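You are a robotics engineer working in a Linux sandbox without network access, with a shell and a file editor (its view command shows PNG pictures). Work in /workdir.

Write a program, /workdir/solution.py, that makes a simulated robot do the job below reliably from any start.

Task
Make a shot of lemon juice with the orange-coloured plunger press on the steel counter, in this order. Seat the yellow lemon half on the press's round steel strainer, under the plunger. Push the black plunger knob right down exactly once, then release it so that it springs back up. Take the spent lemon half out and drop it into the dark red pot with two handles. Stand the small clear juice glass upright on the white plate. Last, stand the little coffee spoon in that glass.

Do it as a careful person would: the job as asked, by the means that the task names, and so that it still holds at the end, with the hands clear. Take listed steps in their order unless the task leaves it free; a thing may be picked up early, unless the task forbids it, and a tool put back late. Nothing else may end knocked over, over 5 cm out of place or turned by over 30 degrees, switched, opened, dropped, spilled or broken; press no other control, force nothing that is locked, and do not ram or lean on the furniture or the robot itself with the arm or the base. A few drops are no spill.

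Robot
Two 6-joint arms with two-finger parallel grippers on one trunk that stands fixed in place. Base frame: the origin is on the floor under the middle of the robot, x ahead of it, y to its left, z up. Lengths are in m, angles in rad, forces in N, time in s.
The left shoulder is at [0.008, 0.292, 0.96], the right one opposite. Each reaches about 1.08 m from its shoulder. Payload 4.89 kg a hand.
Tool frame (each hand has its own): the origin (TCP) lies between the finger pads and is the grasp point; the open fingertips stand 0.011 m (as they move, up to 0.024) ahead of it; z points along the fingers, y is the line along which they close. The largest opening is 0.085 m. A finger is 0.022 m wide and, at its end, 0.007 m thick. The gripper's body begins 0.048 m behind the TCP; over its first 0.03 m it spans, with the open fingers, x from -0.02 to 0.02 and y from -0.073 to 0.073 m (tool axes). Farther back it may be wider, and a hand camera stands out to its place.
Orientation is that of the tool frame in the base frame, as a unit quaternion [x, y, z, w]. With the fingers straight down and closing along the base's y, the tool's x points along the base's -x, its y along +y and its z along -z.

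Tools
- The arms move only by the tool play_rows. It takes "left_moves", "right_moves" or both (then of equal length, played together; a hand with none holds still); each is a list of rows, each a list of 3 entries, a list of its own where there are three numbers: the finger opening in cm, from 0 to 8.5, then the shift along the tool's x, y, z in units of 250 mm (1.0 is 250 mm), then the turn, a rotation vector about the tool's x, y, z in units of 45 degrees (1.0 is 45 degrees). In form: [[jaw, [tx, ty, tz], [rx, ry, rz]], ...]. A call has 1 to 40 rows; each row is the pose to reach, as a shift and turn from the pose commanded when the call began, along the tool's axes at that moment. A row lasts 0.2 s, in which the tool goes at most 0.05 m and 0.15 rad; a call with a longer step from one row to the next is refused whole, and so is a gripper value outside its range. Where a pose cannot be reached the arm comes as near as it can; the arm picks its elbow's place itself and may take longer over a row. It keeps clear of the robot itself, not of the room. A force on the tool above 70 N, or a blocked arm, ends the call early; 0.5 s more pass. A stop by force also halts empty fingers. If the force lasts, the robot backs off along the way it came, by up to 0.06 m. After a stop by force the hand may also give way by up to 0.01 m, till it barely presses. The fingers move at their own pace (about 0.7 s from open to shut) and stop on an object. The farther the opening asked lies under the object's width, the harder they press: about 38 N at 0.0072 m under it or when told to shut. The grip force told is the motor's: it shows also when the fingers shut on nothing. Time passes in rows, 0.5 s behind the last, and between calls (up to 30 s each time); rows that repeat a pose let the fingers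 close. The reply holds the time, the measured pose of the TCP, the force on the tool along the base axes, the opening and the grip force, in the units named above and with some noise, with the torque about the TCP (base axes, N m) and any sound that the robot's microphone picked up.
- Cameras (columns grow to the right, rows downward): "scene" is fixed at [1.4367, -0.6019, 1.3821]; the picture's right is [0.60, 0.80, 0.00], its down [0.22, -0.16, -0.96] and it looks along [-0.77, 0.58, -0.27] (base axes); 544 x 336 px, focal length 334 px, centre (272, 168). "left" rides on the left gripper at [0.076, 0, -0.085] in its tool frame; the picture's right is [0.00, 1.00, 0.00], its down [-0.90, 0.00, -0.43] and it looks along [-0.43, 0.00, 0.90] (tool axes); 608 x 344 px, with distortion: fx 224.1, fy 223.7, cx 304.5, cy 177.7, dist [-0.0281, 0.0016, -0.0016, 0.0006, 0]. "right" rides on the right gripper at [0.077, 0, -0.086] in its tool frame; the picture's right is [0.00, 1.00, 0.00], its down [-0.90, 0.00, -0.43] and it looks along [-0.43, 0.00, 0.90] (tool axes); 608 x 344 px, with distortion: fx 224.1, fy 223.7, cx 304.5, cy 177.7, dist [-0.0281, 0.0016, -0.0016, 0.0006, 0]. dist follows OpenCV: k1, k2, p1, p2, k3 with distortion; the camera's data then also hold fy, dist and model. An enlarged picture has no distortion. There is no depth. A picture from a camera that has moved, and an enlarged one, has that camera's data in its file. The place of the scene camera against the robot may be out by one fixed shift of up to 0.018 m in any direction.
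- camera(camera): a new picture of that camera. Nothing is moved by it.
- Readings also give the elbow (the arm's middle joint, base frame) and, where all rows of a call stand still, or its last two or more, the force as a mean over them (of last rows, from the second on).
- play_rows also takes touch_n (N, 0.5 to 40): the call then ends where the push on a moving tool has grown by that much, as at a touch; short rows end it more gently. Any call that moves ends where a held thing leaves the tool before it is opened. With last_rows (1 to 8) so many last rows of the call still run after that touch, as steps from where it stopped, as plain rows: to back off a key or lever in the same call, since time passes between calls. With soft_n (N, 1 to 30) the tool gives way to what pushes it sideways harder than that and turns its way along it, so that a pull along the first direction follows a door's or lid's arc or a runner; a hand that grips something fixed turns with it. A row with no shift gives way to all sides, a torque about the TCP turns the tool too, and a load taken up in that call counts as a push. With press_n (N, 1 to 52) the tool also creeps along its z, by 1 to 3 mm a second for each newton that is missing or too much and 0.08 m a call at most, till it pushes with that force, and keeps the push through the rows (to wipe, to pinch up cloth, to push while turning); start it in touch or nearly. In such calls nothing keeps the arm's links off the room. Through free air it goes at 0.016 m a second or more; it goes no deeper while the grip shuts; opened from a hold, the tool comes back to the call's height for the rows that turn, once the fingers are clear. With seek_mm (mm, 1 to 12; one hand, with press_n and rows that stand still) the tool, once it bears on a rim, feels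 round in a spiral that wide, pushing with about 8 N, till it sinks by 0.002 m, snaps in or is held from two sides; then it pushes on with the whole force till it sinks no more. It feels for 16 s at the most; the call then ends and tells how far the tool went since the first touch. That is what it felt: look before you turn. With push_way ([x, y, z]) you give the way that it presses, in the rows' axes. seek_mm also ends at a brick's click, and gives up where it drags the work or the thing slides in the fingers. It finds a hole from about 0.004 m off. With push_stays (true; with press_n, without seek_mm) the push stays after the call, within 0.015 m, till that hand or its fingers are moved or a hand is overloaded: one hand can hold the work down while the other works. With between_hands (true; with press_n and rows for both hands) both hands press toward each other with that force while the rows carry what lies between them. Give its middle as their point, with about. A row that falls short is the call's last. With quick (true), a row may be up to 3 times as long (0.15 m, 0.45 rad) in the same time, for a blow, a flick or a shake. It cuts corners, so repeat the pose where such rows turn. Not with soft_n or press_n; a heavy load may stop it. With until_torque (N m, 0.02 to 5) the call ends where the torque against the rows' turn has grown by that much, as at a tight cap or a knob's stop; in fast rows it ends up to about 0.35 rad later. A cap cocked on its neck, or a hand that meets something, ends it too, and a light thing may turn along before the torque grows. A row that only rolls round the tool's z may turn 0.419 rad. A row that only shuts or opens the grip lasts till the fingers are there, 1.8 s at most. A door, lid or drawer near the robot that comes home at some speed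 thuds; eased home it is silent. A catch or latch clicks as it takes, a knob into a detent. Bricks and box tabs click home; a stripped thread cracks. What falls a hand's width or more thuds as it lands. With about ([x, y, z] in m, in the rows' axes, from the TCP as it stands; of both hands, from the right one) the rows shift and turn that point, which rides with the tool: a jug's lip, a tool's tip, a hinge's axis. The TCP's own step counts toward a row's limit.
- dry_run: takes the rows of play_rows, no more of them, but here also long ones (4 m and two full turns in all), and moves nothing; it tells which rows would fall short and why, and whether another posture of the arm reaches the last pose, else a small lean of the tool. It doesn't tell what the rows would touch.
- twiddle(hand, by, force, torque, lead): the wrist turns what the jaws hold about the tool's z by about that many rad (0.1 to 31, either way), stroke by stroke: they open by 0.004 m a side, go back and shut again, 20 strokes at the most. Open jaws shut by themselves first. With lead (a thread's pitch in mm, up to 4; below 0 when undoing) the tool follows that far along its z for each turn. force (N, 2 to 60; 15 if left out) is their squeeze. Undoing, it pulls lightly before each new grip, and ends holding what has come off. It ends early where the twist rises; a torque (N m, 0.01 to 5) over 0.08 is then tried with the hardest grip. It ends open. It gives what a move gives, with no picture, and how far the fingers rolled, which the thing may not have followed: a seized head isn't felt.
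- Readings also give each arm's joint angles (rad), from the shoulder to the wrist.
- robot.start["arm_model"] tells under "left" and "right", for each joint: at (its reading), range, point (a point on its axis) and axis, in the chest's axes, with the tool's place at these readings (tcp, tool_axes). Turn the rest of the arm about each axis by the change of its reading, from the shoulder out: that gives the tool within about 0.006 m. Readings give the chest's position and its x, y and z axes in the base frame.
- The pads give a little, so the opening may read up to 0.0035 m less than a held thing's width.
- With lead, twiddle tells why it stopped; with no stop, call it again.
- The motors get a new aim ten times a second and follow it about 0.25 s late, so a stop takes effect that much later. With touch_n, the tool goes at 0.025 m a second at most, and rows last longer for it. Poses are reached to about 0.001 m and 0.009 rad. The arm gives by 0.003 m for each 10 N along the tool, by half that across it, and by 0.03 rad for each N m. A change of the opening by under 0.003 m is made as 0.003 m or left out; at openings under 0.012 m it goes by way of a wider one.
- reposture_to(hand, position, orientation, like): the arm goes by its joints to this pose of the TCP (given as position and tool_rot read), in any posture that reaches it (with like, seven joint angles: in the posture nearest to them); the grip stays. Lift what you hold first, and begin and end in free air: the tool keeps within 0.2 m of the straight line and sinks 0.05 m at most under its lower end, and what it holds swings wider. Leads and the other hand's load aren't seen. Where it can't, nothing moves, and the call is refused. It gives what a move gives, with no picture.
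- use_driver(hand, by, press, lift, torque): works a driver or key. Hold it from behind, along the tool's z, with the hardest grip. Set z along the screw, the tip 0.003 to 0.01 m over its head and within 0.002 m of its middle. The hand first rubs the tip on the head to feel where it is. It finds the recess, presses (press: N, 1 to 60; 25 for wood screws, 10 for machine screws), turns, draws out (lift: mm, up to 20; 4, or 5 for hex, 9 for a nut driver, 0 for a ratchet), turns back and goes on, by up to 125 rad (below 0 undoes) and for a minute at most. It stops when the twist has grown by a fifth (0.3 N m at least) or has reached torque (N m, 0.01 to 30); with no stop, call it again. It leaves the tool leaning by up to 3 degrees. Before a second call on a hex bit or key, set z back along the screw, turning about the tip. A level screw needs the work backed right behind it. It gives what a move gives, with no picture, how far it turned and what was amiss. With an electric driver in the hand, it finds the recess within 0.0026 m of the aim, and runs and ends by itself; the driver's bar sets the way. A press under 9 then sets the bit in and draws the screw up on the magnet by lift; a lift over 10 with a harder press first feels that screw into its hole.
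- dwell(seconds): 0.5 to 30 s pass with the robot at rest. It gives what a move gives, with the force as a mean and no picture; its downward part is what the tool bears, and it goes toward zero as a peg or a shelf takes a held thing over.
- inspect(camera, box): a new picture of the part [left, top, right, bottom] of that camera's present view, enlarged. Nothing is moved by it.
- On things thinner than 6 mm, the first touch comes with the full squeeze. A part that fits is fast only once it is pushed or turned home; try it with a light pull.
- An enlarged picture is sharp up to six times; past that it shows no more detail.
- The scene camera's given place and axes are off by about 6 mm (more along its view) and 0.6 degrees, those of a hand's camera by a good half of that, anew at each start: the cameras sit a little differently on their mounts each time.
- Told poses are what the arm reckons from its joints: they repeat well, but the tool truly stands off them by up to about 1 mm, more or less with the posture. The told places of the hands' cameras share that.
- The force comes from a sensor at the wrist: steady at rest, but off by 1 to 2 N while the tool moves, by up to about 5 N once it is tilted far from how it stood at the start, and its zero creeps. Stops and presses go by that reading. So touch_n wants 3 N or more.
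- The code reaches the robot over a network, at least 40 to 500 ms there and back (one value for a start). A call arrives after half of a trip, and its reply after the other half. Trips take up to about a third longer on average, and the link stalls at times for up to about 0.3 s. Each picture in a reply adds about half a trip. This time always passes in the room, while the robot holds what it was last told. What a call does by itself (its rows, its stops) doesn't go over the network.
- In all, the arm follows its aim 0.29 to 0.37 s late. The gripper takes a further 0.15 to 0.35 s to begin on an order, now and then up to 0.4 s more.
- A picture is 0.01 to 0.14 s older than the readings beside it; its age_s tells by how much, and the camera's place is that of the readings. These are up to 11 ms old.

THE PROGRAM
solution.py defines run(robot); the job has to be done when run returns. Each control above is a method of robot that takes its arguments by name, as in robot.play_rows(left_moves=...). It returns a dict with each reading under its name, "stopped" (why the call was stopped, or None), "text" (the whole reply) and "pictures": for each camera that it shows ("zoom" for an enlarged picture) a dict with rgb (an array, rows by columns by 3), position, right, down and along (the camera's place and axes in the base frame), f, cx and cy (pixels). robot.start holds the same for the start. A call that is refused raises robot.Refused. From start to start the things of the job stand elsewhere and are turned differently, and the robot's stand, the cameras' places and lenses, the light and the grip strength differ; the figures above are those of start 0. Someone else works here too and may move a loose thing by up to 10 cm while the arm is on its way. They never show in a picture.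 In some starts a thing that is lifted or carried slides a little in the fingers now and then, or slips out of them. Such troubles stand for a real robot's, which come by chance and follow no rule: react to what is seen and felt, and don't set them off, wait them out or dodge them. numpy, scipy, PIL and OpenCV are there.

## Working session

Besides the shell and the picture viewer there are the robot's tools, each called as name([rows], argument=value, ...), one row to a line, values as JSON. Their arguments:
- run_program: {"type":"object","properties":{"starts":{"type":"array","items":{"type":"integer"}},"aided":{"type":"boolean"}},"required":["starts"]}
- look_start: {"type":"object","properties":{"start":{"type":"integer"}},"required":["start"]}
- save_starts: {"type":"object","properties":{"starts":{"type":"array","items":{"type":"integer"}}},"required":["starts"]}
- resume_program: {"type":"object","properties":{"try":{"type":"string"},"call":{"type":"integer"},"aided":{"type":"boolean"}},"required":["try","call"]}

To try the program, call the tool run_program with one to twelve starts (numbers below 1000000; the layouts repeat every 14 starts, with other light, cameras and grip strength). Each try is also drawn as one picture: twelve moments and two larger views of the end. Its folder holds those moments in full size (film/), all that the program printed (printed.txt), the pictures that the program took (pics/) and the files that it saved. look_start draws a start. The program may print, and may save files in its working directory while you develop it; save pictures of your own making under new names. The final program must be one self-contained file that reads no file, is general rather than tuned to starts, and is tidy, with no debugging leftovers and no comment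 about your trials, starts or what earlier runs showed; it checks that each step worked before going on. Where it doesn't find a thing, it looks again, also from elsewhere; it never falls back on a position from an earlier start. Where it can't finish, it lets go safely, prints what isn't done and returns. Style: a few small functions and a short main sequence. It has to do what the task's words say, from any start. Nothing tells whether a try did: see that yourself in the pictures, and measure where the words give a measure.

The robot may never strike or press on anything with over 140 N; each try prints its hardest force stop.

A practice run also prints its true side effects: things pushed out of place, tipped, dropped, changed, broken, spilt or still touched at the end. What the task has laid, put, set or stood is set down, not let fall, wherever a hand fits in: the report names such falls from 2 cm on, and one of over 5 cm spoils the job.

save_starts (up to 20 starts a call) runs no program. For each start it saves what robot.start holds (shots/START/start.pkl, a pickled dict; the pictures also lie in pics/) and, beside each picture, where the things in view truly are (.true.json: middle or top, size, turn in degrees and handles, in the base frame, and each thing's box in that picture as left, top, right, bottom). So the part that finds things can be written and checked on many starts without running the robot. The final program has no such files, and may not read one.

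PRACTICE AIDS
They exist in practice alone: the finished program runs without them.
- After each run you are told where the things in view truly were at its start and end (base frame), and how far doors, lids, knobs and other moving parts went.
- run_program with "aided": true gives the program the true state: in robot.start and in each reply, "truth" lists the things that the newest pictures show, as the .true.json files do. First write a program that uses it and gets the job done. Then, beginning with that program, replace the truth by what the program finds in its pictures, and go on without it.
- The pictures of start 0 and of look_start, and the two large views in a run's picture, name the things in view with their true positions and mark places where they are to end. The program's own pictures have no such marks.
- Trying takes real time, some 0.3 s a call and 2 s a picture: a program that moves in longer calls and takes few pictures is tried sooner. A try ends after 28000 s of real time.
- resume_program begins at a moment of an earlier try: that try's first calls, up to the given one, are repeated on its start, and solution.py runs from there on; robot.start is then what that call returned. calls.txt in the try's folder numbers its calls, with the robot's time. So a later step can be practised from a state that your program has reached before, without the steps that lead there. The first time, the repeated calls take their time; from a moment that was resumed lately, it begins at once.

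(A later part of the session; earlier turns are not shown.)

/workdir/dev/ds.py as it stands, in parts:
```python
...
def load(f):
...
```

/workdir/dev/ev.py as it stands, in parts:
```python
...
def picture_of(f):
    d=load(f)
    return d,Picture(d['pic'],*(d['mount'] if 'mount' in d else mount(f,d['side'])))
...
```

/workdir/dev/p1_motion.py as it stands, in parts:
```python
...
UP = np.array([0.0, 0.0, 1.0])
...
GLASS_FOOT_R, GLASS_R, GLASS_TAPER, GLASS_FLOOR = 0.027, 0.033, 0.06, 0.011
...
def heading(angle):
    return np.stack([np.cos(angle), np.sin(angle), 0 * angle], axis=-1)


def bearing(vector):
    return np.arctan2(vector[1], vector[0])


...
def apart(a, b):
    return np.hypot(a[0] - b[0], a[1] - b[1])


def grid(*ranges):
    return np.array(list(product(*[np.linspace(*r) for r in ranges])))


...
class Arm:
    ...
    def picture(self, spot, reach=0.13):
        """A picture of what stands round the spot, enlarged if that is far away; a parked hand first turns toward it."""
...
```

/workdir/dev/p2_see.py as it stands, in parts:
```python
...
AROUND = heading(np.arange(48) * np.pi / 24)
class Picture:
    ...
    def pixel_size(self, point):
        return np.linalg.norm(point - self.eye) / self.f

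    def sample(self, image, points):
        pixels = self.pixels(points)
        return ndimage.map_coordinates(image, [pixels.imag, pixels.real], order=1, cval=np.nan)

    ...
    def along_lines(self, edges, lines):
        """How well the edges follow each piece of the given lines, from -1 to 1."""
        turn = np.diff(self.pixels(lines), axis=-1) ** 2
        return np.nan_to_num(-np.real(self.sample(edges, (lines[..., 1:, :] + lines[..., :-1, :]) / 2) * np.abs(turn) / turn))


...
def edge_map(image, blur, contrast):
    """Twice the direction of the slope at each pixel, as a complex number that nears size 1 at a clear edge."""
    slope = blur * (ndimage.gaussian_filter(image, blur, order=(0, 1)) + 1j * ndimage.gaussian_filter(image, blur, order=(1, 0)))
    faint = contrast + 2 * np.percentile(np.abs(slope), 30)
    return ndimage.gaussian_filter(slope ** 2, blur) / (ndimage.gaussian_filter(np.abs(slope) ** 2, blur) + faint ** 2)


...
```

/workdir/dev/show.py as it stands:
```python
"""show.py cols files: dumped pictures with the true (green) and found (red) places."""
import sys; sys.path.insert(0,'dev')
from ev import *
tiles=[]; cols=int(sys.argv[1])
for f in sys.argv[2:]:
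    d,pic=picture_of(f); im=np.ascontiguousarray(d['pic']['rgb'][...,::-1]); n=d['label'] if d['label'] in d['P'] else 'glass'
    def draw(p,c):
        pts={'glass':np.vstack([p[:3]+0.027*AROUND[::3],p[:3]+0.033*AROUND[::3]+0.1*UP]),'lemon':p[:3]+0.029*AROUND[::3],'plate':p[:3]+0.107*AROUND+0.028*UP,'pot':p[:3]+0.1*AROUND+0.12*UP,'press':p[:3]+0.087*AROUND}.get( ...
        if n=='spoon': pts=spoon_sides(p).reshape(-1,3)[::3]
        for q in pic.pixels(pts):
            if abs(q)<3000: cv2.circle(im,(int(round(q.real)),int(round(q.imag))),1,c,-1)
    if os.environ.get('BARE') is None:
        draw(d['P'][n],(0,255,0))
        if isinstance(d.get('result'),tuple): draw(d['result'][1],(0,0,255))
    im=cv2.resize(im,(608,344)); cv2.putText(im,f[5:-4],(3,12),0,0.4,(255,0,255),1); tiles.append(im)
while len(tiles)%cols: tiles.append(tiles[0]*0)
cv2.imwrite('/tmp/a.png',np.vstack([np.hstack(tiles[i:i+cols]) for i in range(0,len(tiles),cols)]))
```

```bash
cd /workdir && for s in 28 36 37 38; do echo "--- $s"; grep -B7 -A3 "held thing left" runs/021_start$s/log.txt | cut -c1-190; done; grep -n -A22 "== stand_the_spoon" runs/021_start36/log.txt | tail -3; grep -B9 -A1 "w=0.000\|w=0.0 " runs/021_start36/log.txt | grep -A12 "touch_n': 3" | tail -14 | cut -c1-170
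```

```text
--- 28
PIC 32 fingers l trust=0.64 [-2.1  0.9  1.5]
PIC 33 lemon l rng=0.22 score=2.85 at=[ 0.745 -0.206  0.889] err=[1.4 1.4 0. ]  
  t=186.2 l p=[ 0.7366 -0.1831  0.9631] err=[-0.6  0.2 -1. ] F=[ 0.  -1.3  1.1] w=0.074 g=0.0   
  t=188.3 l p=[ 0.7434 -0.1983  0.9472] err=[0.7 0.  1.1] F=[ 0.2 -1.5  0.9] w=0.074 g=0.1 {'touch_n': 6}  
  t=192.1 l p=[ 0.743  -0.1983  0.9107] err=[ 0.3  0.  -0.4] F=[ 0.2 -1.8  1.4] w=0.074 g=0.0 {'touch_n': 3}  
  t=195.0 l p=[ 0.7429 -0.1982  0.9107] err=[-0.1  0.1  0. ] F=[ 0.5 -1.8  0.9] w=0.0504 g=18.6   
  t=197.4 l p=[ 0.7425 -0.1987  0.9461] err=[-0.2 -0.4 -0. ] F=[ 0.8 -1.3  0.8] w=0.0504 g=18.7   
  t=199.2 l p=[ 0.7283 -0.1604  0.9966] err=[ -0.7   0.3 -75.4] F=[ 0.3 -1.5  0.8] w=0.0456 g=0.1  stopped in row 5 (left hand): the held thing left the tool; the commanded pose is now the  
  t=201.8 l p=[ 0.7285 -0.1606  0.9965] err=[ 0.2 -0.2 -0.1] F=[ 0.4 -1.4  0.4] w=0.0852 g=0.1   
  t=207.3 l p=[ 0.7013 -0.0852  1.0663] err=[ 0.4  0.4 -0.3] F=[ 1.  -1.6  0.8] w=0.0852 g=0.0 {'touch_n': 10}  
  t=212.9 l p=[0.6389 0.2914 1.2616] err=[-0.3 -0.3 -0.3] F=[ 0.7 -1.9  0.1] w=0.0852 g=0.1   
--- 36
PIC 49 fingers l trust=0.58 [ 0.1  0.1 -1.8]
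PIC 50 lemon l rng=0.22 score=2.22 at=[0.981 0.091 1.034] err=[-1.3  1.1  3. ]  
  t=263.1 l p=[0.922  0.0905 1.0724] err=[-0.4 -0.6  0.4] F=[ 4.7 -0.8  4. ] w=0.0744 g=0.0   
  t=265.7 l p=[0.9669 0.091  1.072 ] err=[ 0.1 -0.1  0. ] F=[ 3.9 -0.9  4. ] w=0.0744 g=0.0 {'touch_n': 6}  
  t=267.6 l p=[0.9709 0.0907 1.056 ] err=[ 0.1 -0.4  0. ] F=[ 4.4 -0.9  4.4] w=0.0744 g=0.0 {'touch_n': 3}  
  t=269.6 l p=[0.971  0.0907 1.0556] err=[ 0.1  0.  -0.4] F=[ 4.  -0.8  5. ] w=0.0504 g=29.5   
  t=271.0 l p=[0.9667 0.0911 1.0722] err=[-0.1  0.   0.2] F=[ 4.1 -1.   2.7] w=0.0504 g=29.9   
  t=272.6 l p=[0.8881 0.0911 1.0718] err=[32.3  0.  -0.2] F=[ 4.3 -1.   3.4] w=0.02 g=0.1  stopped in row 5 (left hand): the held thing left the tool; the commanded pose is now the  
  t=275.0 l p=[0.8878 0.091  1.0721] err=[-0.3 -0.1  0.3] F=[ 4.1 -1.3  4.1] w=0.0852 g=0.0   
  t=280.1 l p=[0.8021 0.0909 1.1329] err=[ 0.1  0.4 -0.6] F=[ 4.8 -1.2  4.2] w=0.0852 g=0.2 {'touch_n': 10}  
  t=285.4 l p=[0.6366 0.3786 1.2679] err=[-0.1  0.2 -0.4] F=[ 3.  -0.7  2. ] w=0.0852 g=0.0   
--
  t=497.5 r p=[ 0.8546 -0.2373  0.9284] err=[ 0.1 -0.1 -0. ] F=[-0.1  0.2  0.3] w=0.0256 g=0.0   
  t=499.1 r p=[ 0.8546 -0.2368  0.9095] err=[0.1 0.4 0.1] F=[-0.1  0.   0.5] w=0.0256 g=0.0 {'touch_n': 6}  
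  t=501.8 r p=[ 0.8545 -0.237   0.9039] err=[-0.   0.2  4.5] F=[0.  0.6 1. ] w=0.0256 g=0.2 {'touch_n': 3} stopped in row 11 (right hand): the force on the tool changed by as much as was ask
  t=502.8 r p=[ 0.8544 -0.237   0.9048] err=[-0.1  0.  -0.1] F=[-0.2 -0.1  0.4] w=0.0256 g=0.1   
  t=504.8 r p=[ 0.8544 -0.2371  0.9048] err=[ 0.  -0.1  0. ] F=[-0.4 -0.1  0.6] w=0.0104 g=30.9   
  t=508.1 r p=[ 0.7765 -0.2549  1.0628] err=[-0.1  0.2 -0.6] F=[-0.2  0.3 -0.4] w=0.0104 g=30.7   
plan right False [20] gaps 0.018 0.087
  t=512.0 r p=[ 0.8835 -0.1407  1.0886] err=[ 18.3 -54.2 -46.8] F=[ 1.4 -1.1 -1.7] w=0.0 g=25.0  stopped in row 15 (right hand): the held thing left the tool; the commanded pose is now th ['
  t=514.7 r p=[ 0.8835 -0.1407  1.0885] err=[ 0.   0.  -0.1] F=[ 1.2 -0.8 -1.5] w=0.0852 g=0.1   
  t=519.9 r p=[ 0.8138 -0.1589  1.1682] err=[-0.1  0.2  0.3] F=[ 1.3 -0.6 -1.7] w=0.0852 g=0.1 {'touch_n': 10}  
  t=525.1 r p=[ 0.5727 -0.3928  1.2927] err=[0.7 0.1 0.1] F=[ 0.9  0.  -1.2] w=0.0852 g=0.1   
--- 37
  t=264.6 l p=[0.7086 0.0419 1.0718] err=[-0.1 -0.1 -0.2] F=[-1.9  1.6 -1.2] w=0.0851 g=0.1   
PIC 46 fingers l trust=0.63 [1.  0.3 2.1]
PIC 47 lemon l rng=0.21 score=2.41 at=[0.834 0.043 1.034] err=[-0.1  1.6  6. ]  
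  t=268.7 l p=[0.7756 0.0432 1.0722] err=[0.  0.6 0.2] F=[-2.9  1.1 -1.2] w=0.0744 g=0.1   
  t=271.6 l p=[0.8201 0.043  1.0719] err=[ 0.1  0.4 -0.1] F=[-2.7  1.4 -1.4] w=0.0739 g=0.1 {'touch_n': 6}  
  t=274.0 l p=[0.824  0.0425 1.0555] err=[ 0.  -0.1 -0.5] F=[-2.3  2.1 -1.3] w=0.0744 g=0.0 {'touch_n': 3}  
  t=277.1 l p=[0.8238 0.0428 1.0561] err=[-0.2  0.3  0.6] F=[-1.7  1.6  0.9] w=0.048 g=23.0   
  t=278.6 l p=[0.8197 0.0418 1.0713] err=[-0.3 -0.8 -0.7] F=[-2.8  1.6 -1.2] w=0.0361 g=1.7  stopped in row 3 (left hand): the held thing left the tool; the commanded pose is now the  
  t=281.4 l p=[0.8198 0.0422 1.0715] err=[0.1 0.4 0.2] F=[-2.8  1.6 -1.3] w=0.0851 g=0.1   
  t=286.9 l p=[0.7341 0.0417 1.1332] err=[-0.1 -0.6  0.1] F=[-2.3  1.6 -1.2] w=0.0851 g=0.0 {'touch_n': 10}  
  t=292.6 l p=[0.6282 0.3541 1.2566] err=[-1.  -0.1  0.1] F=[-0.3  0.5 -0.8] w=0.0851 g=0.2   
--- 38
PIC 64 fingers r trust=0.63 [ 0.8 -0.  -8.9]
PIC 65 spoon r rng=0.25 score=1.39 at=[ 0.924 -0.484  0.88   0.669] err=[-1.2 -1.   0. ]  
  t=428.8 r p=[ 0.8564 -0.538   0.9289] err=[-0.1  0.   0.5] F=[0.4 1.5 0.9] w=0.0251 g=0.0   
  t=430.8 r p=[ 0.8563 -0.538   0.9092] err=[-0.2  0.  -0.2] F=[-0.2  0.4  0.8] w=0.0251 g=0.0 {'touch_n': 6}  
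  t=433.7 r p=[ 0.8566 -0.538   0.9031] err=[0.1 0.  3.7] F=[0.2 1.  1. ] w=0.0257 g=0.2 {'touch_n': 3} stopped in row 10 (right hand): the force on the tool changed by as much as was asked;
  t=435.0 r p=[ 0.8565 -0.538   0.9042] err=[-0.1  0.   0.1] F=[-0.2  1.   0.5] w=0.0251 g=0.1   
  t=437.5 r p=[ 0.8565 -0.538   0.9043] err=[0.  0.  0.1] F=[0.3 0.9 0.6] w=0.0106 g=27.0   
  t=441.3 r p=[ 0.7765 -0.5262  1.0628] err=[-0.8  0.1 -0.6] F=[ 0.3  0.8 -0.2] w=0.0 g=19.8  stopped in row 13 (right hand): the held thing left the tool; the commanded pose is now th ['hea
  t=444.2 r p=[ 0.7766 -0.526   1.0629] err=[0.1 0.2 0.1] F=[0.3 0.8 0.4] w=0.0851 g=0.0   
  t=449.7 r p=[ 0.7764 -0.5258  1.1726] err=[ 0.1  0.1 -0.3] F=[0.5 0.7 0.2] w=0.0851 g=0.1 {'touch_n': 10}  
  t=455.3 r p=[ 0.5934 -0.4731  1.298 ] err=[-0.  -0.1  0. ] F=[-0.4  0.6 -0.2] w=0.0848 g=0.1   
257-  t=452.6 r p=[ 0.8409 -0.3042  0.9123] err=[0.3 0.2 2.9] F=[-0.8 -0.5  6.1] w=0.0248 g=0.0 {'touch_n': 6}  
258-  t=454.0 r p=[ 0.8416 -0.3041  0.9125] err=[ 1.   0.3 13.1] F=[-0.7 -0.1  2. ] w=0.0248 g=0.1 {'touch_n': 3} stopped in row 4 (right hand): the force on the tool changed by as much as was asked; the  
259-  t=455.0 r p=[ 0.8404 -0.3044  0.9125] err=[-1.2 -0.3 -1. ] F=[0.  0.  0.5] w=0.0248 g=0.0   
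  t=457.2 r p=[ 0.8404 -0.3043  0.9125] err=[0.  0.1 0. ] F=[-0.2 -0.1  0.1] w=0.0 g=25.2   
  t=459.6 r p=[ 0.8404 -0.3043  0.9124] err=[ 0.   0.  -0.1] F=[ 0.  -0.3  0.7] w=0.0852 g=0.0   
--
PIC 81 fingers r trust=0.61 [ 0.7 -4.1  3.2]
PIC 82 spoon r rng=0.17 score=1.37 at=[ 0.869 -0.322  0.88  -1.402] err=[ 0.1 -0.   0. ]  
  t=497.5 r p=[ 0.8546 -0.2373  0.9284] err=[ 0.1 -0.1 -0. ] F=[-0.1  0.2  0.3] w=0.0256 g=0.0   
  t=499.1 r p=[ 0.8546 -0.2368  0.9095] err=[0.1 0.4 0.1] F=[-0.1  0.   0.5] w=0.0256 g=0.0 {'touch_n': 6}  
  t=501.8 r p=[ 0.8545 -0.237   0.9039] err=[-0.   0.2  4.5] F=[0.  0.6 1. ] w=0.0256 g=0.2 {'touch_n': 3} stopped in row 11 (right hand): the force on the tool changed b
  t=502.8 r p=[ 0.8544 -0.237   0.9048] err=[-0.1  0.  -0.1] F=[-0.2 -0.1  0.4] w=0.0256 g=0.1   
  t=504.8 r p=[ 0.8544 -0.2371  0.9048] err=[ 0.  -0.1  0. ] F=[-0.4 -0.1  0.6] w=0.0104 g=30.9   
  t=508.1 r p=[ 0.7765 -0.2549  1.0628] err=[-0.1  0.2 -0.6] F=[-0.2  0.3 -0.4] w=0.0104 g=30.7   
plan right False [20] gaps 0.018 0.087
  t=512.0 r p=[ 0.8835 -0.1407  1.0886] err=[ 18.3 -54.2 -46.8] F=[ 1.4 -1.1 -1.7] w=0.0 g=25.0  stopped in row 15 (right hand): the held thing left the tool; the command
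  t=514.7 r p=[ 0.8835 -0.1407  1.0885] err=[ 0.   0.  -0.1] F=[ 1.2 -0.8 -1.5] w=0.0852 g=0.1   
```

```bash
cd /workdir && grep -A400 "== stand_the_spoon" runs/021_start36/log.txt | grep "PIC.*spoon\|PIC.*plate\|plan\|stopped\|w=0.0 \|w=0.01" | cut -c1-200; grep "PIC.*lemon" runs/021_start{28,36,37}/log.txt | grep -v "score=0" | cut -c10-; ls runs/021_start36/*spoon*; python dev/show.py 3 runs/021_start36/07[0-9]_spoon.pkl runs/021_start36/08*_spoon.pkl
```

```text
PIC 68 plate r rng=0.75 score=2.00 at=[ 0.857 -0.092  0.88 ] err=[ 0.7 -3.5  0. ]  
PIC 71 spoon r rng=0.66 score=1.42 at=[ 0.855 -0.393  0.88  -1.349] err=[ 3.7 -1.9  0. ]  
PIC 72 spoon r rng=0.85 score=0.49 at=[ 1.004 -0.085  0.88  -1.285] err=  
PIC 73 spoon l rng=0.74 score=0.91 at=[0.952 0.335 0.88  1.536] err=  
PIC 74 spoon l rng=0.76 score=0.87 at=[0.966 0.374 0.88  1.46 ] err=  
plan right False [-57] gaps 0.071 0.191
PIC 76 spoon r rng=0.23 score=1.40 at=[ 0.851 -0.39   0.88  -1.449] err=[0.2 0.5 0. ]  
  t=454.0 r p=[ 0.8416 -0.3041  0.9125] err=[ 1.   0.3 13.1] F=[-0.7 -0.1  2. ] w=0.0248 g=0.1 {'touch_n': 3} stopped in row 4 (right hand): the force on the tool changed by as much as was asked; the 
  t=457.2 r p=[ 0.8404 -0.3043  0.9125] err=[0.  0.1 0. ] F=[-0.2 -0.1  0.1] w=0.0 g=25.2   
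PIC 77 plate r rng=0.75 score=2.00 at=[ 0.856 -0.092  0.88 ] err=[-0.1 -3.5  0. ]  
PIC 80 spoon r rng=0.68 score=1.44 at=[ 0.871 -0.321  0.88  -1.396] err=[2.4 1.4 0. ]  
plan right False [57] gaps 0.047 0.139
PIC 82 spoon r rng=0.17 score=1.37 at=[ 0.869 -0.322  0.88  -1.402] err=[ 0.1 -0.   0. ]  
  t=501.8 r p=[ 0.8545 -0.237   0.9039] err=[-0.   0.2  4.5] F=[0.  0.6 1. ] w=0.0256 g=0.2 {'touch_n': 3} stopped in row 11 (right hand): the force on the tool changed by as much as was asked; the 
  t=504.8 r p=[ 0.8544 -0.2371  0.9048] err=[ 0.  -0.1  0. ] F=[-0.4 -0.1  0.6] w=0.0104 g=30.9   
  t=508.1 r p=[ 0.7765 -0.2549  1.0628] err=[-0.1  0.2 -0.6] F=[-0.2  0.3 -0.4] w=0.0104 g=30.7   
plan right False [20] gaps 0.018 0.087
  t=512.0 r p=[ 0.8835 -0.1407  1.0886] err=[ 18.3 -54.2 -46.8] F=[ 1.4 -1.1 -1.7] w=0.0 g=25.0  stopped in row 15 (right hand): the held thing left the tool; the commanded pose is now th ['heard: thu
PIC 83 plate r rng=0.75 score=2.00 at=[ 0.855 -0.091  0.88 ] err=[-0.8 -2.8  0. ]  
PIC 86 spoon r rng=0.71 score=1.09 at=[ 0.879 -0.217  0.88  -0.087] err=[ 5.6 -1.9  0. ]  
plan right False [-57] gaps 0.029 0.13
PIC 88 spoon r rng=0.25 score=1.28 at=[ 0.878 -0.216  0.88  -0.076] err=[ 4.3 -0.9  0. ]  
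  t=551.1 r p=[ 0.7921 -0.2088  0.9039] err=[0.1 0.3 4.5] F=[-0.6  0.5  1.2] w=0.0252 g=0.3 {'touch_n': 3} stopped in row 8 (right hand): the force on the tool changed by as much as was asked; the  
  t=554.1 r p=[ 0.7922 -0.2087  0.9049] err=[0. 0. 0.] F=[-0.3  0.9  0.4] w=0.0104 g=31.0   
plan right False [40] gaps 0.018 0.077
start28/log.txt:PIC 29 lemon r rng=0.63 score=2.85 at=[ 0.745 -0.208  0.889] err=[ 1. -1.  0.]  
start28/log.txt:PIC 33 lemon l rng=0.22 score=2.85 at=[ 0.745 -0.206  0.889] err=[1.4 1.4 0. ]  
start28/log.txt:PIC 36 lemon r rng=0.63 score=2.81 at=[ 0.738 -0.191  0.889] err=[ 0.7 -2.   0. ]  
start28/log.txt:PIC 38 lemon r rng=0.23 score=2.85 at=[ 0.74  -0.189  0.889] err=[ 3.1 -0.3  0. ]  
start28/log.txt:PIC 39 lemon r rng=0.22 score=2.03 at=[0.885 0.043 1.034] err=[4.  1.6 0. ]  
start28/log.txt:PIC 43 lemon r rng=0.78 score=1.96 at=[0.881 0.041 1.034] err=[0.3 0.3 0. ]  
start28/log.txt:PIC 44 lemon r rng=0.78 score=1.98 at=[0.881 0.041 1.034] err=[-0.  -0.4  0. ]  
start28/log.txt:PIC 50 lemon r rng=0.77 score=2.00 at=[0.875 0.036 1.034] err=[-6.  -5.4  1. ]  
start28/log.txt:PIC 53 lemon r rng=0.77 score=2.03 at=[0.875 0.036 1.034] err=[-6.  -5.4  1. ]  
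start28/log.txt:PIC 55 lemon l rng=0.21 score=2.69 at=[0.883 0.043 1.034] err=[2.  1.6 1. ]  
start28/log.txt:PIC 57 lemon l rng=0.30 score=2.61 at=[0.8   0.437 0.88 ] err=[-1.2  1.3 -4. ]  
start36/log.txt:PIC 29 lemon r rng=0.77 score=2.84 at=[ 0.866 -0.048  0.889] err=[2.4 0.8 0. ]  
start36/log.txt:PIC 30 lemon l rng=0.84 score=2.71 at=[ 0.868 -0.051  0.889] err=[ 4.4 -1.9  0. ]  
start36/log.txt:PIC 33 lemon r rng=0.22 score=2.85 at=[ 0.865 -0.049  0.889] err=[0.8 0.5 0. ]  
start36/log.txt:PIC 34 lemon r rng=0.21 score=2.00 at=[0.981 0.09  1.034] err=[-0.6  0.4  0. ]  
start36/log.txt:PIC 38 lemon l rng=0.78 score=1.54 at=[0.988 0.088 1.034] err=[ 6.4 -1.6  0. ]  
start36/log.txt:PIC 39 lemon r rng=0.88 score=1.65 at=[0.993 0.097 1.034] err=[11.4  6.8  0. ]  
start36/log.txt:PIC 45 lemon l rng=0.77 score=2.19 at=[0.98  0.096 1.034] err=[-1.9  6.1  3. ]  
start36/log.txt:PIC 48 lemon l rng=0.77 score=2.12 at=[0.979 0.095 1.034] err=[-3.3  5.4  3. ]  
start36/log.txt:PIC 50 lemon l rng=0.22 score=2.22 at=[0.981 0.091 1.034] err=[-1.3  1.1  3. ]  
start36/log.txt:PIC 53 lemon l rng=0.77 score=1.50 at=[0.974 0.089 1.034] err=[10.2 -3.   3. ]  
start36/log.txt:PIC 55 lemon l rng=0.21 score=2.52 at=[0.961 0.092 1.034] err=[-2.6  0.4  3. ]  
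start36/log.txt:PIC 58 lemon l rng=0.22 score=2.48 at=[0.961 0.092 1.034] err=[-2.6  0.4  3. ]  
start36/log.txt:PIC 60 lemon l rng=0.30 score=2.85 at=[0.926 0.326 0.88 ] err=[-2.1  0.6 -2. ]  
start37/log.txt:PIC 26 lemon r rng=0.74 score=2.85 at=[ 0.9   -0.187  0.889] err=[ 3.6 -1.7  0. ]  
start37/log.txt:PIC 30 lemon r rng=0.23 score=2.78 at=[ 0.895 -0.184  0.889] err=[-1.   0.9  0. ]  
start37/log.txt:PIC 31 lemon r rng=0.22 score=1.78 at=[0.834 0.042 1.034] err=[-0.4  1.   0. ]  
start37/log.txt:PIC 35 lemon r rng=0.75 score=1.63 at=[0.842 0.045 1.034] err=[8.1 4.3 0. ]  
start37/log.txt:PIC 36 lemon r rng=0.75 score=1.65 at=[0.842 0.045 1.034] err=[8.1 3.6 0. ]  
start37/log.txt:PIC 42 lemon r rng=0.74 score=1.91 at=[0.834 0.037 1.034] err=[ 0.4 -4.   6. ]  
start37/log.txt:PIC 45 lemon r rng=0.74 score=1.98 at=[0.835 0.037 1.034] err=[ 1.1 -4.   6. ]  
start37/log.txt:PIC 47 lemon l rng=0.21 score=2.41 at=[0.834 0.043 1.034] err=[-0.1  1.6  6. ]  
start37/log.txt:PIC 50 lemon r rng=0.74 score=1.97 at=[0.834 0.038 1.034] err=[ 0.4 -3.7  6. ]  
start37/log.txt:PIC 52 lemon l rng=0.21 score=2.63 at=[0.833 0.045 1.034] err=[-0.9  3.   6. ]  
start37/log.txt:PIC 54 lemon l rng=0.30 score=2.86 at=[0.768 0.291 0.88 ] err=[-0.9  2.7  1. ]  
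runs/021_start36/071_spoon.pkl
runs/021_start36/072_spoon.pkl
runs/021_start36/073_spoon.pkl
runs/021_start36/074_spoon.pkl
runs/021_start36/076_spoon.pkl
runs/021_start36/080_spoon.pkl
runs/021_start36/082_spoon.pkl
runs/021_start36/086_spoon.pkl
runs/021_start36/088_spoon.pkl
```

View /tmp/a.png

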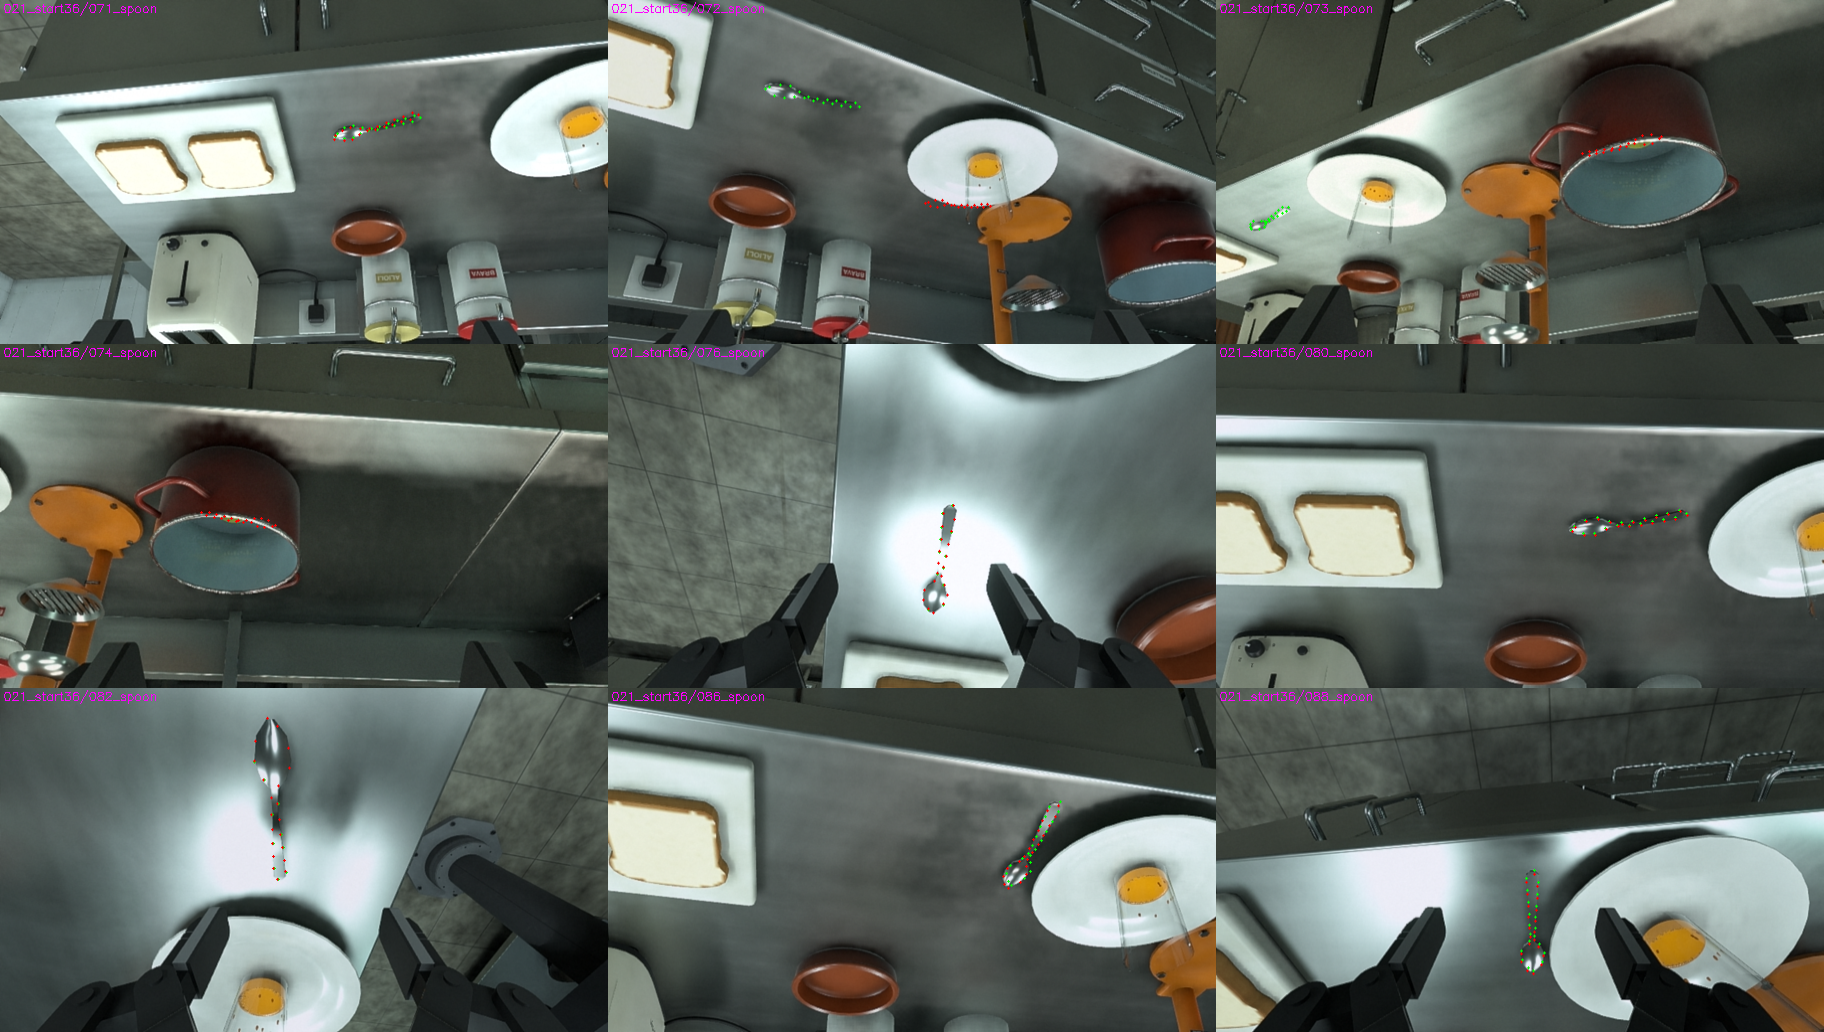

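```bash
cd /workdir && for s in 36 39 31 33; do echo "--- $s"; sed -n '/== push_the_plunger/,/== see_the/p' runs/021_start$s/log.txt | awk '/touch_n.: 3/{f=1} f' | head -12 | cut -c1-110; done; grep -h "g=.*w=0.0[56]\|w=0.0[56].*g=[1-9][0-9]" runs/021_start30/log.txt | cut -c1-130 | tail -14
```

```text
--- 36
  t=210.4 l p=[0.9622 0.0984 1.3083] err=[ 0.4  0.  10.9] F=[ 6.  -1.4  6.5] w=0.0 g=20.9 {'touch_n': 3} stopp
  t=212.8 l p=[0.9616 0.0985 1.256 ] err=[-0.6  0.1  5.7] F=[ 7.7 -1.6 15.4] w=0.0 g=21.3   
  t=214.6 l p=[0.9615 0.0986 1.248 ] err=[-0.8  0.4  0. ] F=[ 7.  -0.1 16.4] w=0.0 g=20.9   
  t=216.4 l p=[0.9615 0.0986 1.2458] err=[-0.4 -0.2  5.8] F=[ 7.3 -1.  25.2] w=0.0 g=21.0   
  t=218.2 l p=[0.9609 0.0986 1.2444] err=[-1.1  0.1  6.6] F=[12.4 -2.1 37. ] w=0.0 g=21.3   
  t=220.0 l p=[0.9608 0.0987 1.2426] err=[-2.2  0.5  6.2] F=[10.7 -1.  46.5] w=0.0 g=21.0   
  t=221.6 l p=[0.9607 0.0987 1.2401] err=[-1.7  0.1  5.3] F=[11.9 -2.2 54.6] w=0.0 g=21.1   
  t=223.0 l p=[0.9607 0.0988 1.2387] err=[-1.9  0.6  3.2] F=[ 7.2 -0.7 59. ] w=0.0 g=21.2   
  t=224.2 l p=[0.9606 0.0987 1.238 ] err=[-0.6 -0.1  2.1] F=[ 8.6 -0.9 61.4] w=0.0 g=20.9   
  t=229.1 l p=[0.9753 0.0963 1.3021] err=[ 14.7  -2.4 -34.7] F=[ 4.4 -0.5  7.8] w=0.0 g=20.8   
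  t=231.0 l p=[0.8698 0.1314 1.3349] err=[ 1.1 -0.5 -1.9] F=[ 5.  -0.2  4.8] w=0.0 g=23.5   
  t=236.3 l p=[0.6404 0.3848 1.3498] err=[1.  0.3 1.9] F=[ 3.2 -1.5  3.5] w=0.0852 g=0.0   
--- 39
  t=240.0 l p=[0.7617 0.046  1.3061] err=[ 0.  -0.2  9.2] F=[ 1.8 -2.9  9. ] w=0.0 g=27.7 {'touch_n': 3} stopp
  t=242.5 l p=[0.7612 0.0462 1.2521] err=[-0.5  0.2  4. ] F=[ 3.3 -2.4 17.4] w=0.0 g=28.0   
  t=244.5 l p=[0.7612 0.0464 1.2465] err=[-1.   0.3  2.4] F=[ 2.1 -2.9 20. ] w=0.0 g=28.1   
  t=246.5 l p=[0.7609 0.0463 1.245 ] err=[-1.   0.1  6.5] F=[ 3.2 -1.7 31. ] w=0.0 g=27.6   
  t=248.5 l p=[0.7607 0.0465 1.2438] err=[-1.2  0.1  6.8] F=[ 4.4 -3.9 43.4] w=0.0 g=27.7   
  t=250.5 l p=[0.7606 0.0466 1.2404] err=[-1.4  0.6  4.6] F=[ 4.6 -1.8 53.4] w=0.0 g=28.1   
  t=252.2 l p=[0.7603 0.0466 1.239 ] err=[-1.7 -0.1  3.6] F=[ 3.9 -4.2 58.4] w=0.0 g=28.3   
  t=253.5 l p=[0.7602 0.0465 1.2378] err=[-1.3  0.5  1.8] F=[ 2.1 -2.2 61.9] w=0.0 g=27.6   
  t=254.7 l p=[0.7603 0.0466 1.2374] err=[-0.6  0.1  1.2] F=[-0.3 -1.7 64.2] w=0.0 g=27.5   
  t=260.0 l p=[0.7746 0.0425 1.3062] err=[ 14.3  -4.1 -30.6] F=[-0.6 -2.5  8.3] w=0.0 g=27.5   
  t=262.1 l p=[0.6679 0.0815 1.3356] err=[ 0.1  0.8 -1.2] F=[ 1.4 -2.8  5.6] w=0.0 g=24.4   
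  t=267.6 l p=[0.531  0.383  1.3084] err=[-0.2 -0.5  0.3] F=[-0.5 -1.   3.3] w=0.0853 g=0.0   
--- 31
  t=156.0 r p=[ 0.8118 -0.0151  1.305 ] err=[ 0.  -0.6  8.3] F=[ 2.7 -0.8  3.7] w=0.0 g=32.7 {'touch_n': 3} st
  t=158.4 r p=[ 0.8114 -0.0155  1.2525] err=[-0.4 -0.4  5.5] F=[ 2.5 -2.  11.6] w=0.0 g=33.7   
  t=160.1 r p=[ 0.8113 -0.0154  1.2464] err=[-0.4  0.3  1.9] F=[ 3.6 -1.  15.8] w=0.0 g=32.3   
  t=161.8 r p=[ 0.811  -0.0155  1.2449] err=[-1.  -0.2  6.5] F=[ 4.6  1.  27.7] w=0.0 g=33.6   
  t=163.6 r p=[ 0.8108 -0.0156  1.2419] err=[-1.2 -0.8  5. ] F=[ 4.4  0.1 36.7] w=0.0 g=32.6   
  t=165.3 r p=[ 0.8108 -0.0156  1.2388] err=[-0.9 -0.4  4.9] F=[ 7.4  0.9 44.2] w=0.0 g=33.3   
  t=167.1 r p=[ 0.8104 -0.0156  1.2357] err=[-2.2 -0.7  4.9] F=[ 6.4 -1.4 52. ] w=0.0 g=32.5   
  t=168.4 r p=[ 0.8102 -0.0158  1.2338] err=[-1.7 -0.2  3.7] F=[ 4.5 -0.8 57.8] w=0.0 g=32.8   
  t=169.5 r p=[ 0.81   -0.0157  1.2324] err=[-1.1 -0.   1.9] F=[ 5.3 -0.8 61.2] w=0.0 g=32.6   
  t=170.7 r p=[ 0.8101 -0.0158  1.2316] err=[-1.1 -0.3  1.1] F=[ 2.5 -1.  63.1] w=0.0 g=33.5   
  t=175.6 r p=[ 0.8259 -0.0109  1.3009] err=[ 15.8   4.9 -35.9] F=[-0.4 -1.5  3. ] w=0.0 g=33.3   
  t=177.6 r p=[ 0.7197 -0.0502  1.3363] err=[ 1.2 -0.2 -0.5] F=[ 1.9 -1.1  0.5] w=0.0 g=22.7   
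--- 33
  t=229.8 r p=[ 0.7637 -0.0671  1.3078] err=[ 0.2  0.1 10.2] F=[ 5.6 -1.8  0.6] w=0.0 g=16.4 {'touch_n': 3} st
  t=232.3 r p=[ 0.7631 -0.0674  1.2552] err=[-0.6 -0.3  5.4] F=[ 5.5 -2.8  9.4] w=0.0 g=16.1   
  t=234.2 r p=[ 0.7628 -0.0671  1.2474] err=[-0.5  0.4  0.2] F=[ 6.2 -2.5 10.7] w=0.0 g=16.0   
  t=236.1 r p=[ 0.7628 -0.0674  1.2453] err=[-0.4 -0.3  5.9] F=[ 8.8 -1.9 20.5] w=0.0 g=16.3   
  t=238.1 r p=[ 0.7626 -0.0675  1.2439] err=[-1.4 -0.3  6.6] F=[ 9.5  0.4 33. ] w=0.0 g=15.7   
  t=239.9 r p=[ 0.7623 -0.0677  1.2411] err=[-1.7 -1.1  5.2] F=[ 8.8 -3.5 42.3] w=0.0 g=15.9   
  t=241.8 r p=[ 0.7621 -0.0674  1.2381] err=[-1.4  0.6  5. ] F=[11.  -0.4 51.7] w=0.0 g=16.2   
  t=243.5 r p=[ 0.7618 -0.0675  1.2364] err=[-2.2 -0.7  4. ] F=[ 8.  -2.9 57.9] w=0.0 g=16.4   
  t=244.9 r p=[ 0.762  -0.0678  1.2353] err=[-0.8 -0.2  2.1] F=[ 5.4 -1.6 62.3] w=0.0 g=15.8   
  t=250.3 r p=[ 0.7764 -0.0641  1.3029] err=[ 14.4   3.7 -33.9] F=[ 4.3 -3.   0.9] w=0.0 g=15.7   
  t=252.6 r p=[ 0.6697 -0.1009  1.3361] err=[ 0.4  0.1 -0.7] F=[ 4.8 -1.8 -1.1] w=0.0 g=21.2   
  t=258.0 r p=[ 0.5213 -0.3888  1.3042] err=[ 1.3  0.1 -2.1] F=[ 3.1  0.  -0.3] w=0.0851 g=0.0   
  t=184.2 r p=[ 0.714  -0.2872  1.0725] err=[ 0.4 -0.1  0.5] F=[-3.7  0.3  0.6] w=0.0508 g=23.8   
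  t=187.1 r p=[ 0.8311 -0.089   1.0726] err=[-1.   1.   0.6] F=[-4.2  0.1  1.2] w=0.0508 g=23.2   
  t=189.9 r p=[ 0.8708 -0.0687  1.0717] err=[ 0.2 -0.9 -0.3] F=[-4.3 -0.5  1. ] w=0.0508 g=23.3 {'touch_n': 6}  
  t=193.1 r p=[ 0.8735 -0.0661  1.0566] err=[-0.5 -0.3  0.6] F=[-3.6  0.   3.3] w=0.0508 g=23.4 {'touch_n': 3}  
  t=370.7 r p=[ 0.874  -0.0613  0.9584] err=[-0.1  0.1  0. ] F=[-4.   0.1  2.4] w=0.0584 g=44.0   
  t=376.1 r p=[ 0.7804 -0.0625  0.9858] err=[ 0.7 -0.3 -0.2] F=[-4.  -0.3  0.4] w=0.0584 g=44.1 {'touch_n': 6}  
  t=378.0 r p=[ 0.7594 -0.0623  0.9996] err=[-0.3 -0.1  0.6] F=[-3.8 -0.3  0.2] w=0.0584 g=43.4 {'touch_n': 6}  
  t=380.3 r p=[ 0.7578 -0.1391  0.9998] err=[-0.   0.2  0.8] F=[-4.9  0.5  0.4] w=0.0584 g=43.7   
  t=382.5 r p=[ 0.7722 -0.2044  0.9985] err=[ 0.3 -0.1 -0.5] F=[-4.7 -0.4  0.2] w=0.0584 g=44.1   
  t=384.6 r p=[ 0.7859 -0.2697  0.9989] err=[-0.  -0.3 -0.1] F=[-3.9  0.2  0. ] w=0.0584 g=43.5   
  t=385.8 r p=[ 0.7859 -0.2696  0.9988] err=[-0.  -0.2 -0.2] F=[-4.  0.  0.] w=0.0584 g=43.4   
  t=389.6 r p=[ 0.7861 -0.2695  0.9993] err=[ 0.2 -0.1  0.3] F=[-4.2  0.2  0.3] w=0.0584 g=43.9   
  t=395.0 r p=[ 0.7857 -0.2691  0.9571] err=[-0.3  0.3  0.4] F=[-4.6  0.2  1.2] w=0.0584 g=43.7 {'touch_n': 4}  
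  t=396.5 r p=[ 0.7859 -0.2693  0.955 ] err=[-0.   0.1  8. ] F=[-4.1  0.6  2.5] w=0.058 g=43.5 {'touch_n': 4} stopped in row 4 (ri
```

```bash
cd /workdir && for s in 36 39 31 28 30 38; do sed -n '/== stand_the_glass/,/== stand_the_spoon/p' runs/021_start$s/log.txt | grep "PIC.*glass" | tail -1 | awk -v s=$s '{printf "runs/021_start%s/%03d_glass.pkl ", s, $2}'; done > /tmp/fl; cat > dev/crop.py <<'E'
import sys; sys.path.insert(0,'dev')
from ev import *
tiles=[]
for f in sys.argv[1:]:
    d,pic=picture_of(f); g=d['P']['glass']; u=heading(bearing(g-pic.eye)+np.pi/2)
    a,z=np.meshgrid(np.linspace(.05,-.05,300),np.linspace(.13,-.02,450)); pts=g+a[...,None]*u+z[...,None]*UP
    im=np.dstack([np.nan_to_num(pic.sample(d['pic']['rgb'][...,c].astype(float),pts)) for c in (2,1,0)]).astype(np.uint8).copy()
    cv2.putText(im,f[9:-4],(3,12),0,0.45,(255,0,255),1); tiles.append(im)
while len(tiles)%6: tiles.append(tiles[0]*0)
cv2.imwrite('/tmp/a.png',np.vstack([np.hstack(tiles[i:i+6]) for i in range(0,len(tiles),6)]))
E
python dev/crop.py $(cat /tmp/fl)
```

```text
(no output)
```

View /tmp/a.png

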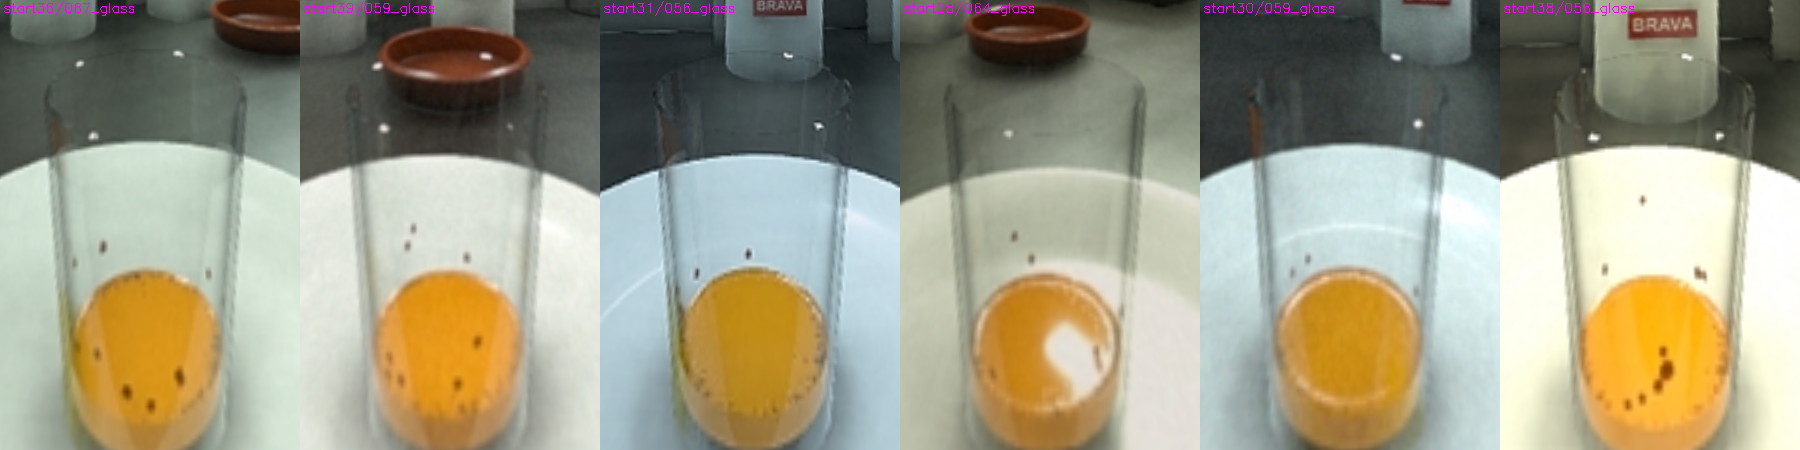

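```bash
cd /workdir && cat > dev/st1.py <<'E'
import sys; sys.path.insert(0,'dev')
from ev import *
import warnings; warnings.filterwarnings('ignore')
def sc(picture, glass, far, lo, hi, blur, contrast):
    edges = edge_map(picture.light, max(0.9, blur / picture.pixel_size(glass)), contrast)
    feet = glass + GLASS_FLOOR * UP + grid((-far, far, 11), (-far, far, 11), (0, 0, 1))[:, None]
    rims = glass + 0.1 * UP + GLASS_R * AROUND
    lines = np.linspace(feet + lo * (rims - feet), feet + hi * (rims - feet), 16, axis=2)
    return picture.along_lines(edges, lines).mean(axis=2).max()
def sc2(picture, glass, blur, contrast, half):
    # a line inside the glass, between its walls
    edges = edge_map(picture.light, max(0.9, blur / picture.pixel_size(glass)), contrast)
    across = heading(bearing(glass - picture.eye) + np.pi / 2)
    low, high = grid((-half, half, 31), (-0.04, 0.04, 61)).T[..., None]
    lines = np.linspace(glass + low * across + 0.035 * UP, glass + high * across + 0.1 * UP, 16, axis=1)
    inside = np.abs((lines[:,1:] - glass) @ across) < 0.021
    return ((picture.along_lines(edges, lines)*inside).sum(axis=1)/np.maximum(inside.sum(axis=1),10)).max()
pos=[];neg=[]
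for r in sorted(glob.glob('runs/021_*')):
    fs=sorted(glob.glob(r+'/*_stood.pkl')); pos+=fs
    for f in sorted(glob.glob(r+'/*_glass.pkl')):
        d=load(f)
        if apart(d['P']['glass'],d['P']['plate'])<0.04 and np.linalg.norm(d['p']-d['P']['glass'])>.4: neg.append(f)
data={}
for f in pos+neg:
    d,pic=picture_of(f); data[f]=pic,d['spot'][:3]
for fn,args in [(sc,(0.012,.5,1.25,.001,.01)),(sc,(0.018,.5,1.25,.001,.01)),(sc,(0.018,.45,1.1,.001,.04)),(sc,(0.015,.3,1.1,.0015,.04)),(sc2,(.001,.01,.015)),(sc2,(.001,.03,.015)),(sc2,(.0015,.03,.02)),(sc2,(.001,.06,.02))]:
    P=sorted((round(float(fn(*data[f],*args)),2),f[14:20]) for f in pos); N=sorted((round(float(fn(*data[f],*args)),2),f[14:20]) for f in neg)
    print(args,P[:4],P[len(P)//2][0],'|',N[len(N)//2][0],N[-4:])
E
python dev/st1.py; python dev/crop.py runs/021_start*/*_stood.pkl
```

```text
(0.012, 0.5, 1.25, 0.001, 0.01) [(0.55, '38/074'), (0.65, '36/090'), (0.7, '29/068'), (0.72, '28/076')] 0.84 | 0.57 [(0.7, '30/062'), (0.72, '37/071'), (0.77, '35/059'), (0.79, '39/062')]
(0.018, 0.5, 1.25, 0.001, 0.01) [(0.7, '36/090'), (0.74, '29/068'), (0.74, '37/073'), (0.75, '38/074')] 0.87 | 0.63 [(0.73, '37/071'), (0.74, '30/062'), (0.77, '35/059'), (0.84, '39/062')]
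(0.018, 0.45, 1.1, 0.001, 0.04) [(0.54, '36/090'), (0.57, '28/076'), (0.63, '37/073'), (0.67, '34/071')] 0.83 | 0.51 [(0.58, '37/071'), (0.61, '29/059'), (0.62, '34/062'), (0.67, '30/062')]
(0.015, 0.3, 1.1, 0.0015, 0.04) [(0.39, '36/090'), (0.49, '28/076'), (0.57, '38/074'), (0.59, '39/071')] 0.71 | 0.44 [(0.56, '34/062'), (0.58, '37/071'), (0.61, '30/062'), (0.61, '35/059')]
(0.001, 0.01, 0.015) [(0.54, '36/090'), (0.67, '28/075'), (0.69, '35/067'), (0.71, '28/076')] 0.8 | 0.18 [(0.43, '36/085'), (0.45, '36/079'), (0.6, '37/071'), (0.75, '28/067')]
(0.001, 0.03, 0.015) [(0.43, '36/090'), (0.61, '28/075'), (0.61, '28/076'), (0.64, '37/072')] 0.75 | 0.1 [(0.26, '36/085'), (0.28, '36/079'), (0.46, '37/071'), (0.56, '28/067')]
(0.0015, 0.03, 0.02) [(0.43, '36/090'), (0.5, '28/076'), (0.59, '37/072'), (0.64, '28/075')] 0.71 | 0.29 [(0.55, '29/059'), (0.55, '37/071'), (0.57, '28/067'), (0.58, '30/062')]
(0.001, 0.06, 0.02) [(0.36, '36/090'), (0.5, '28/076'), (0.54, '28/075'), (0.57, '37/072')] 0.65 | 0.15 [(0.31, '37/064'), (0.33, '38/068'), (0.36, '28/067'), (0.42, '37/071')]
```

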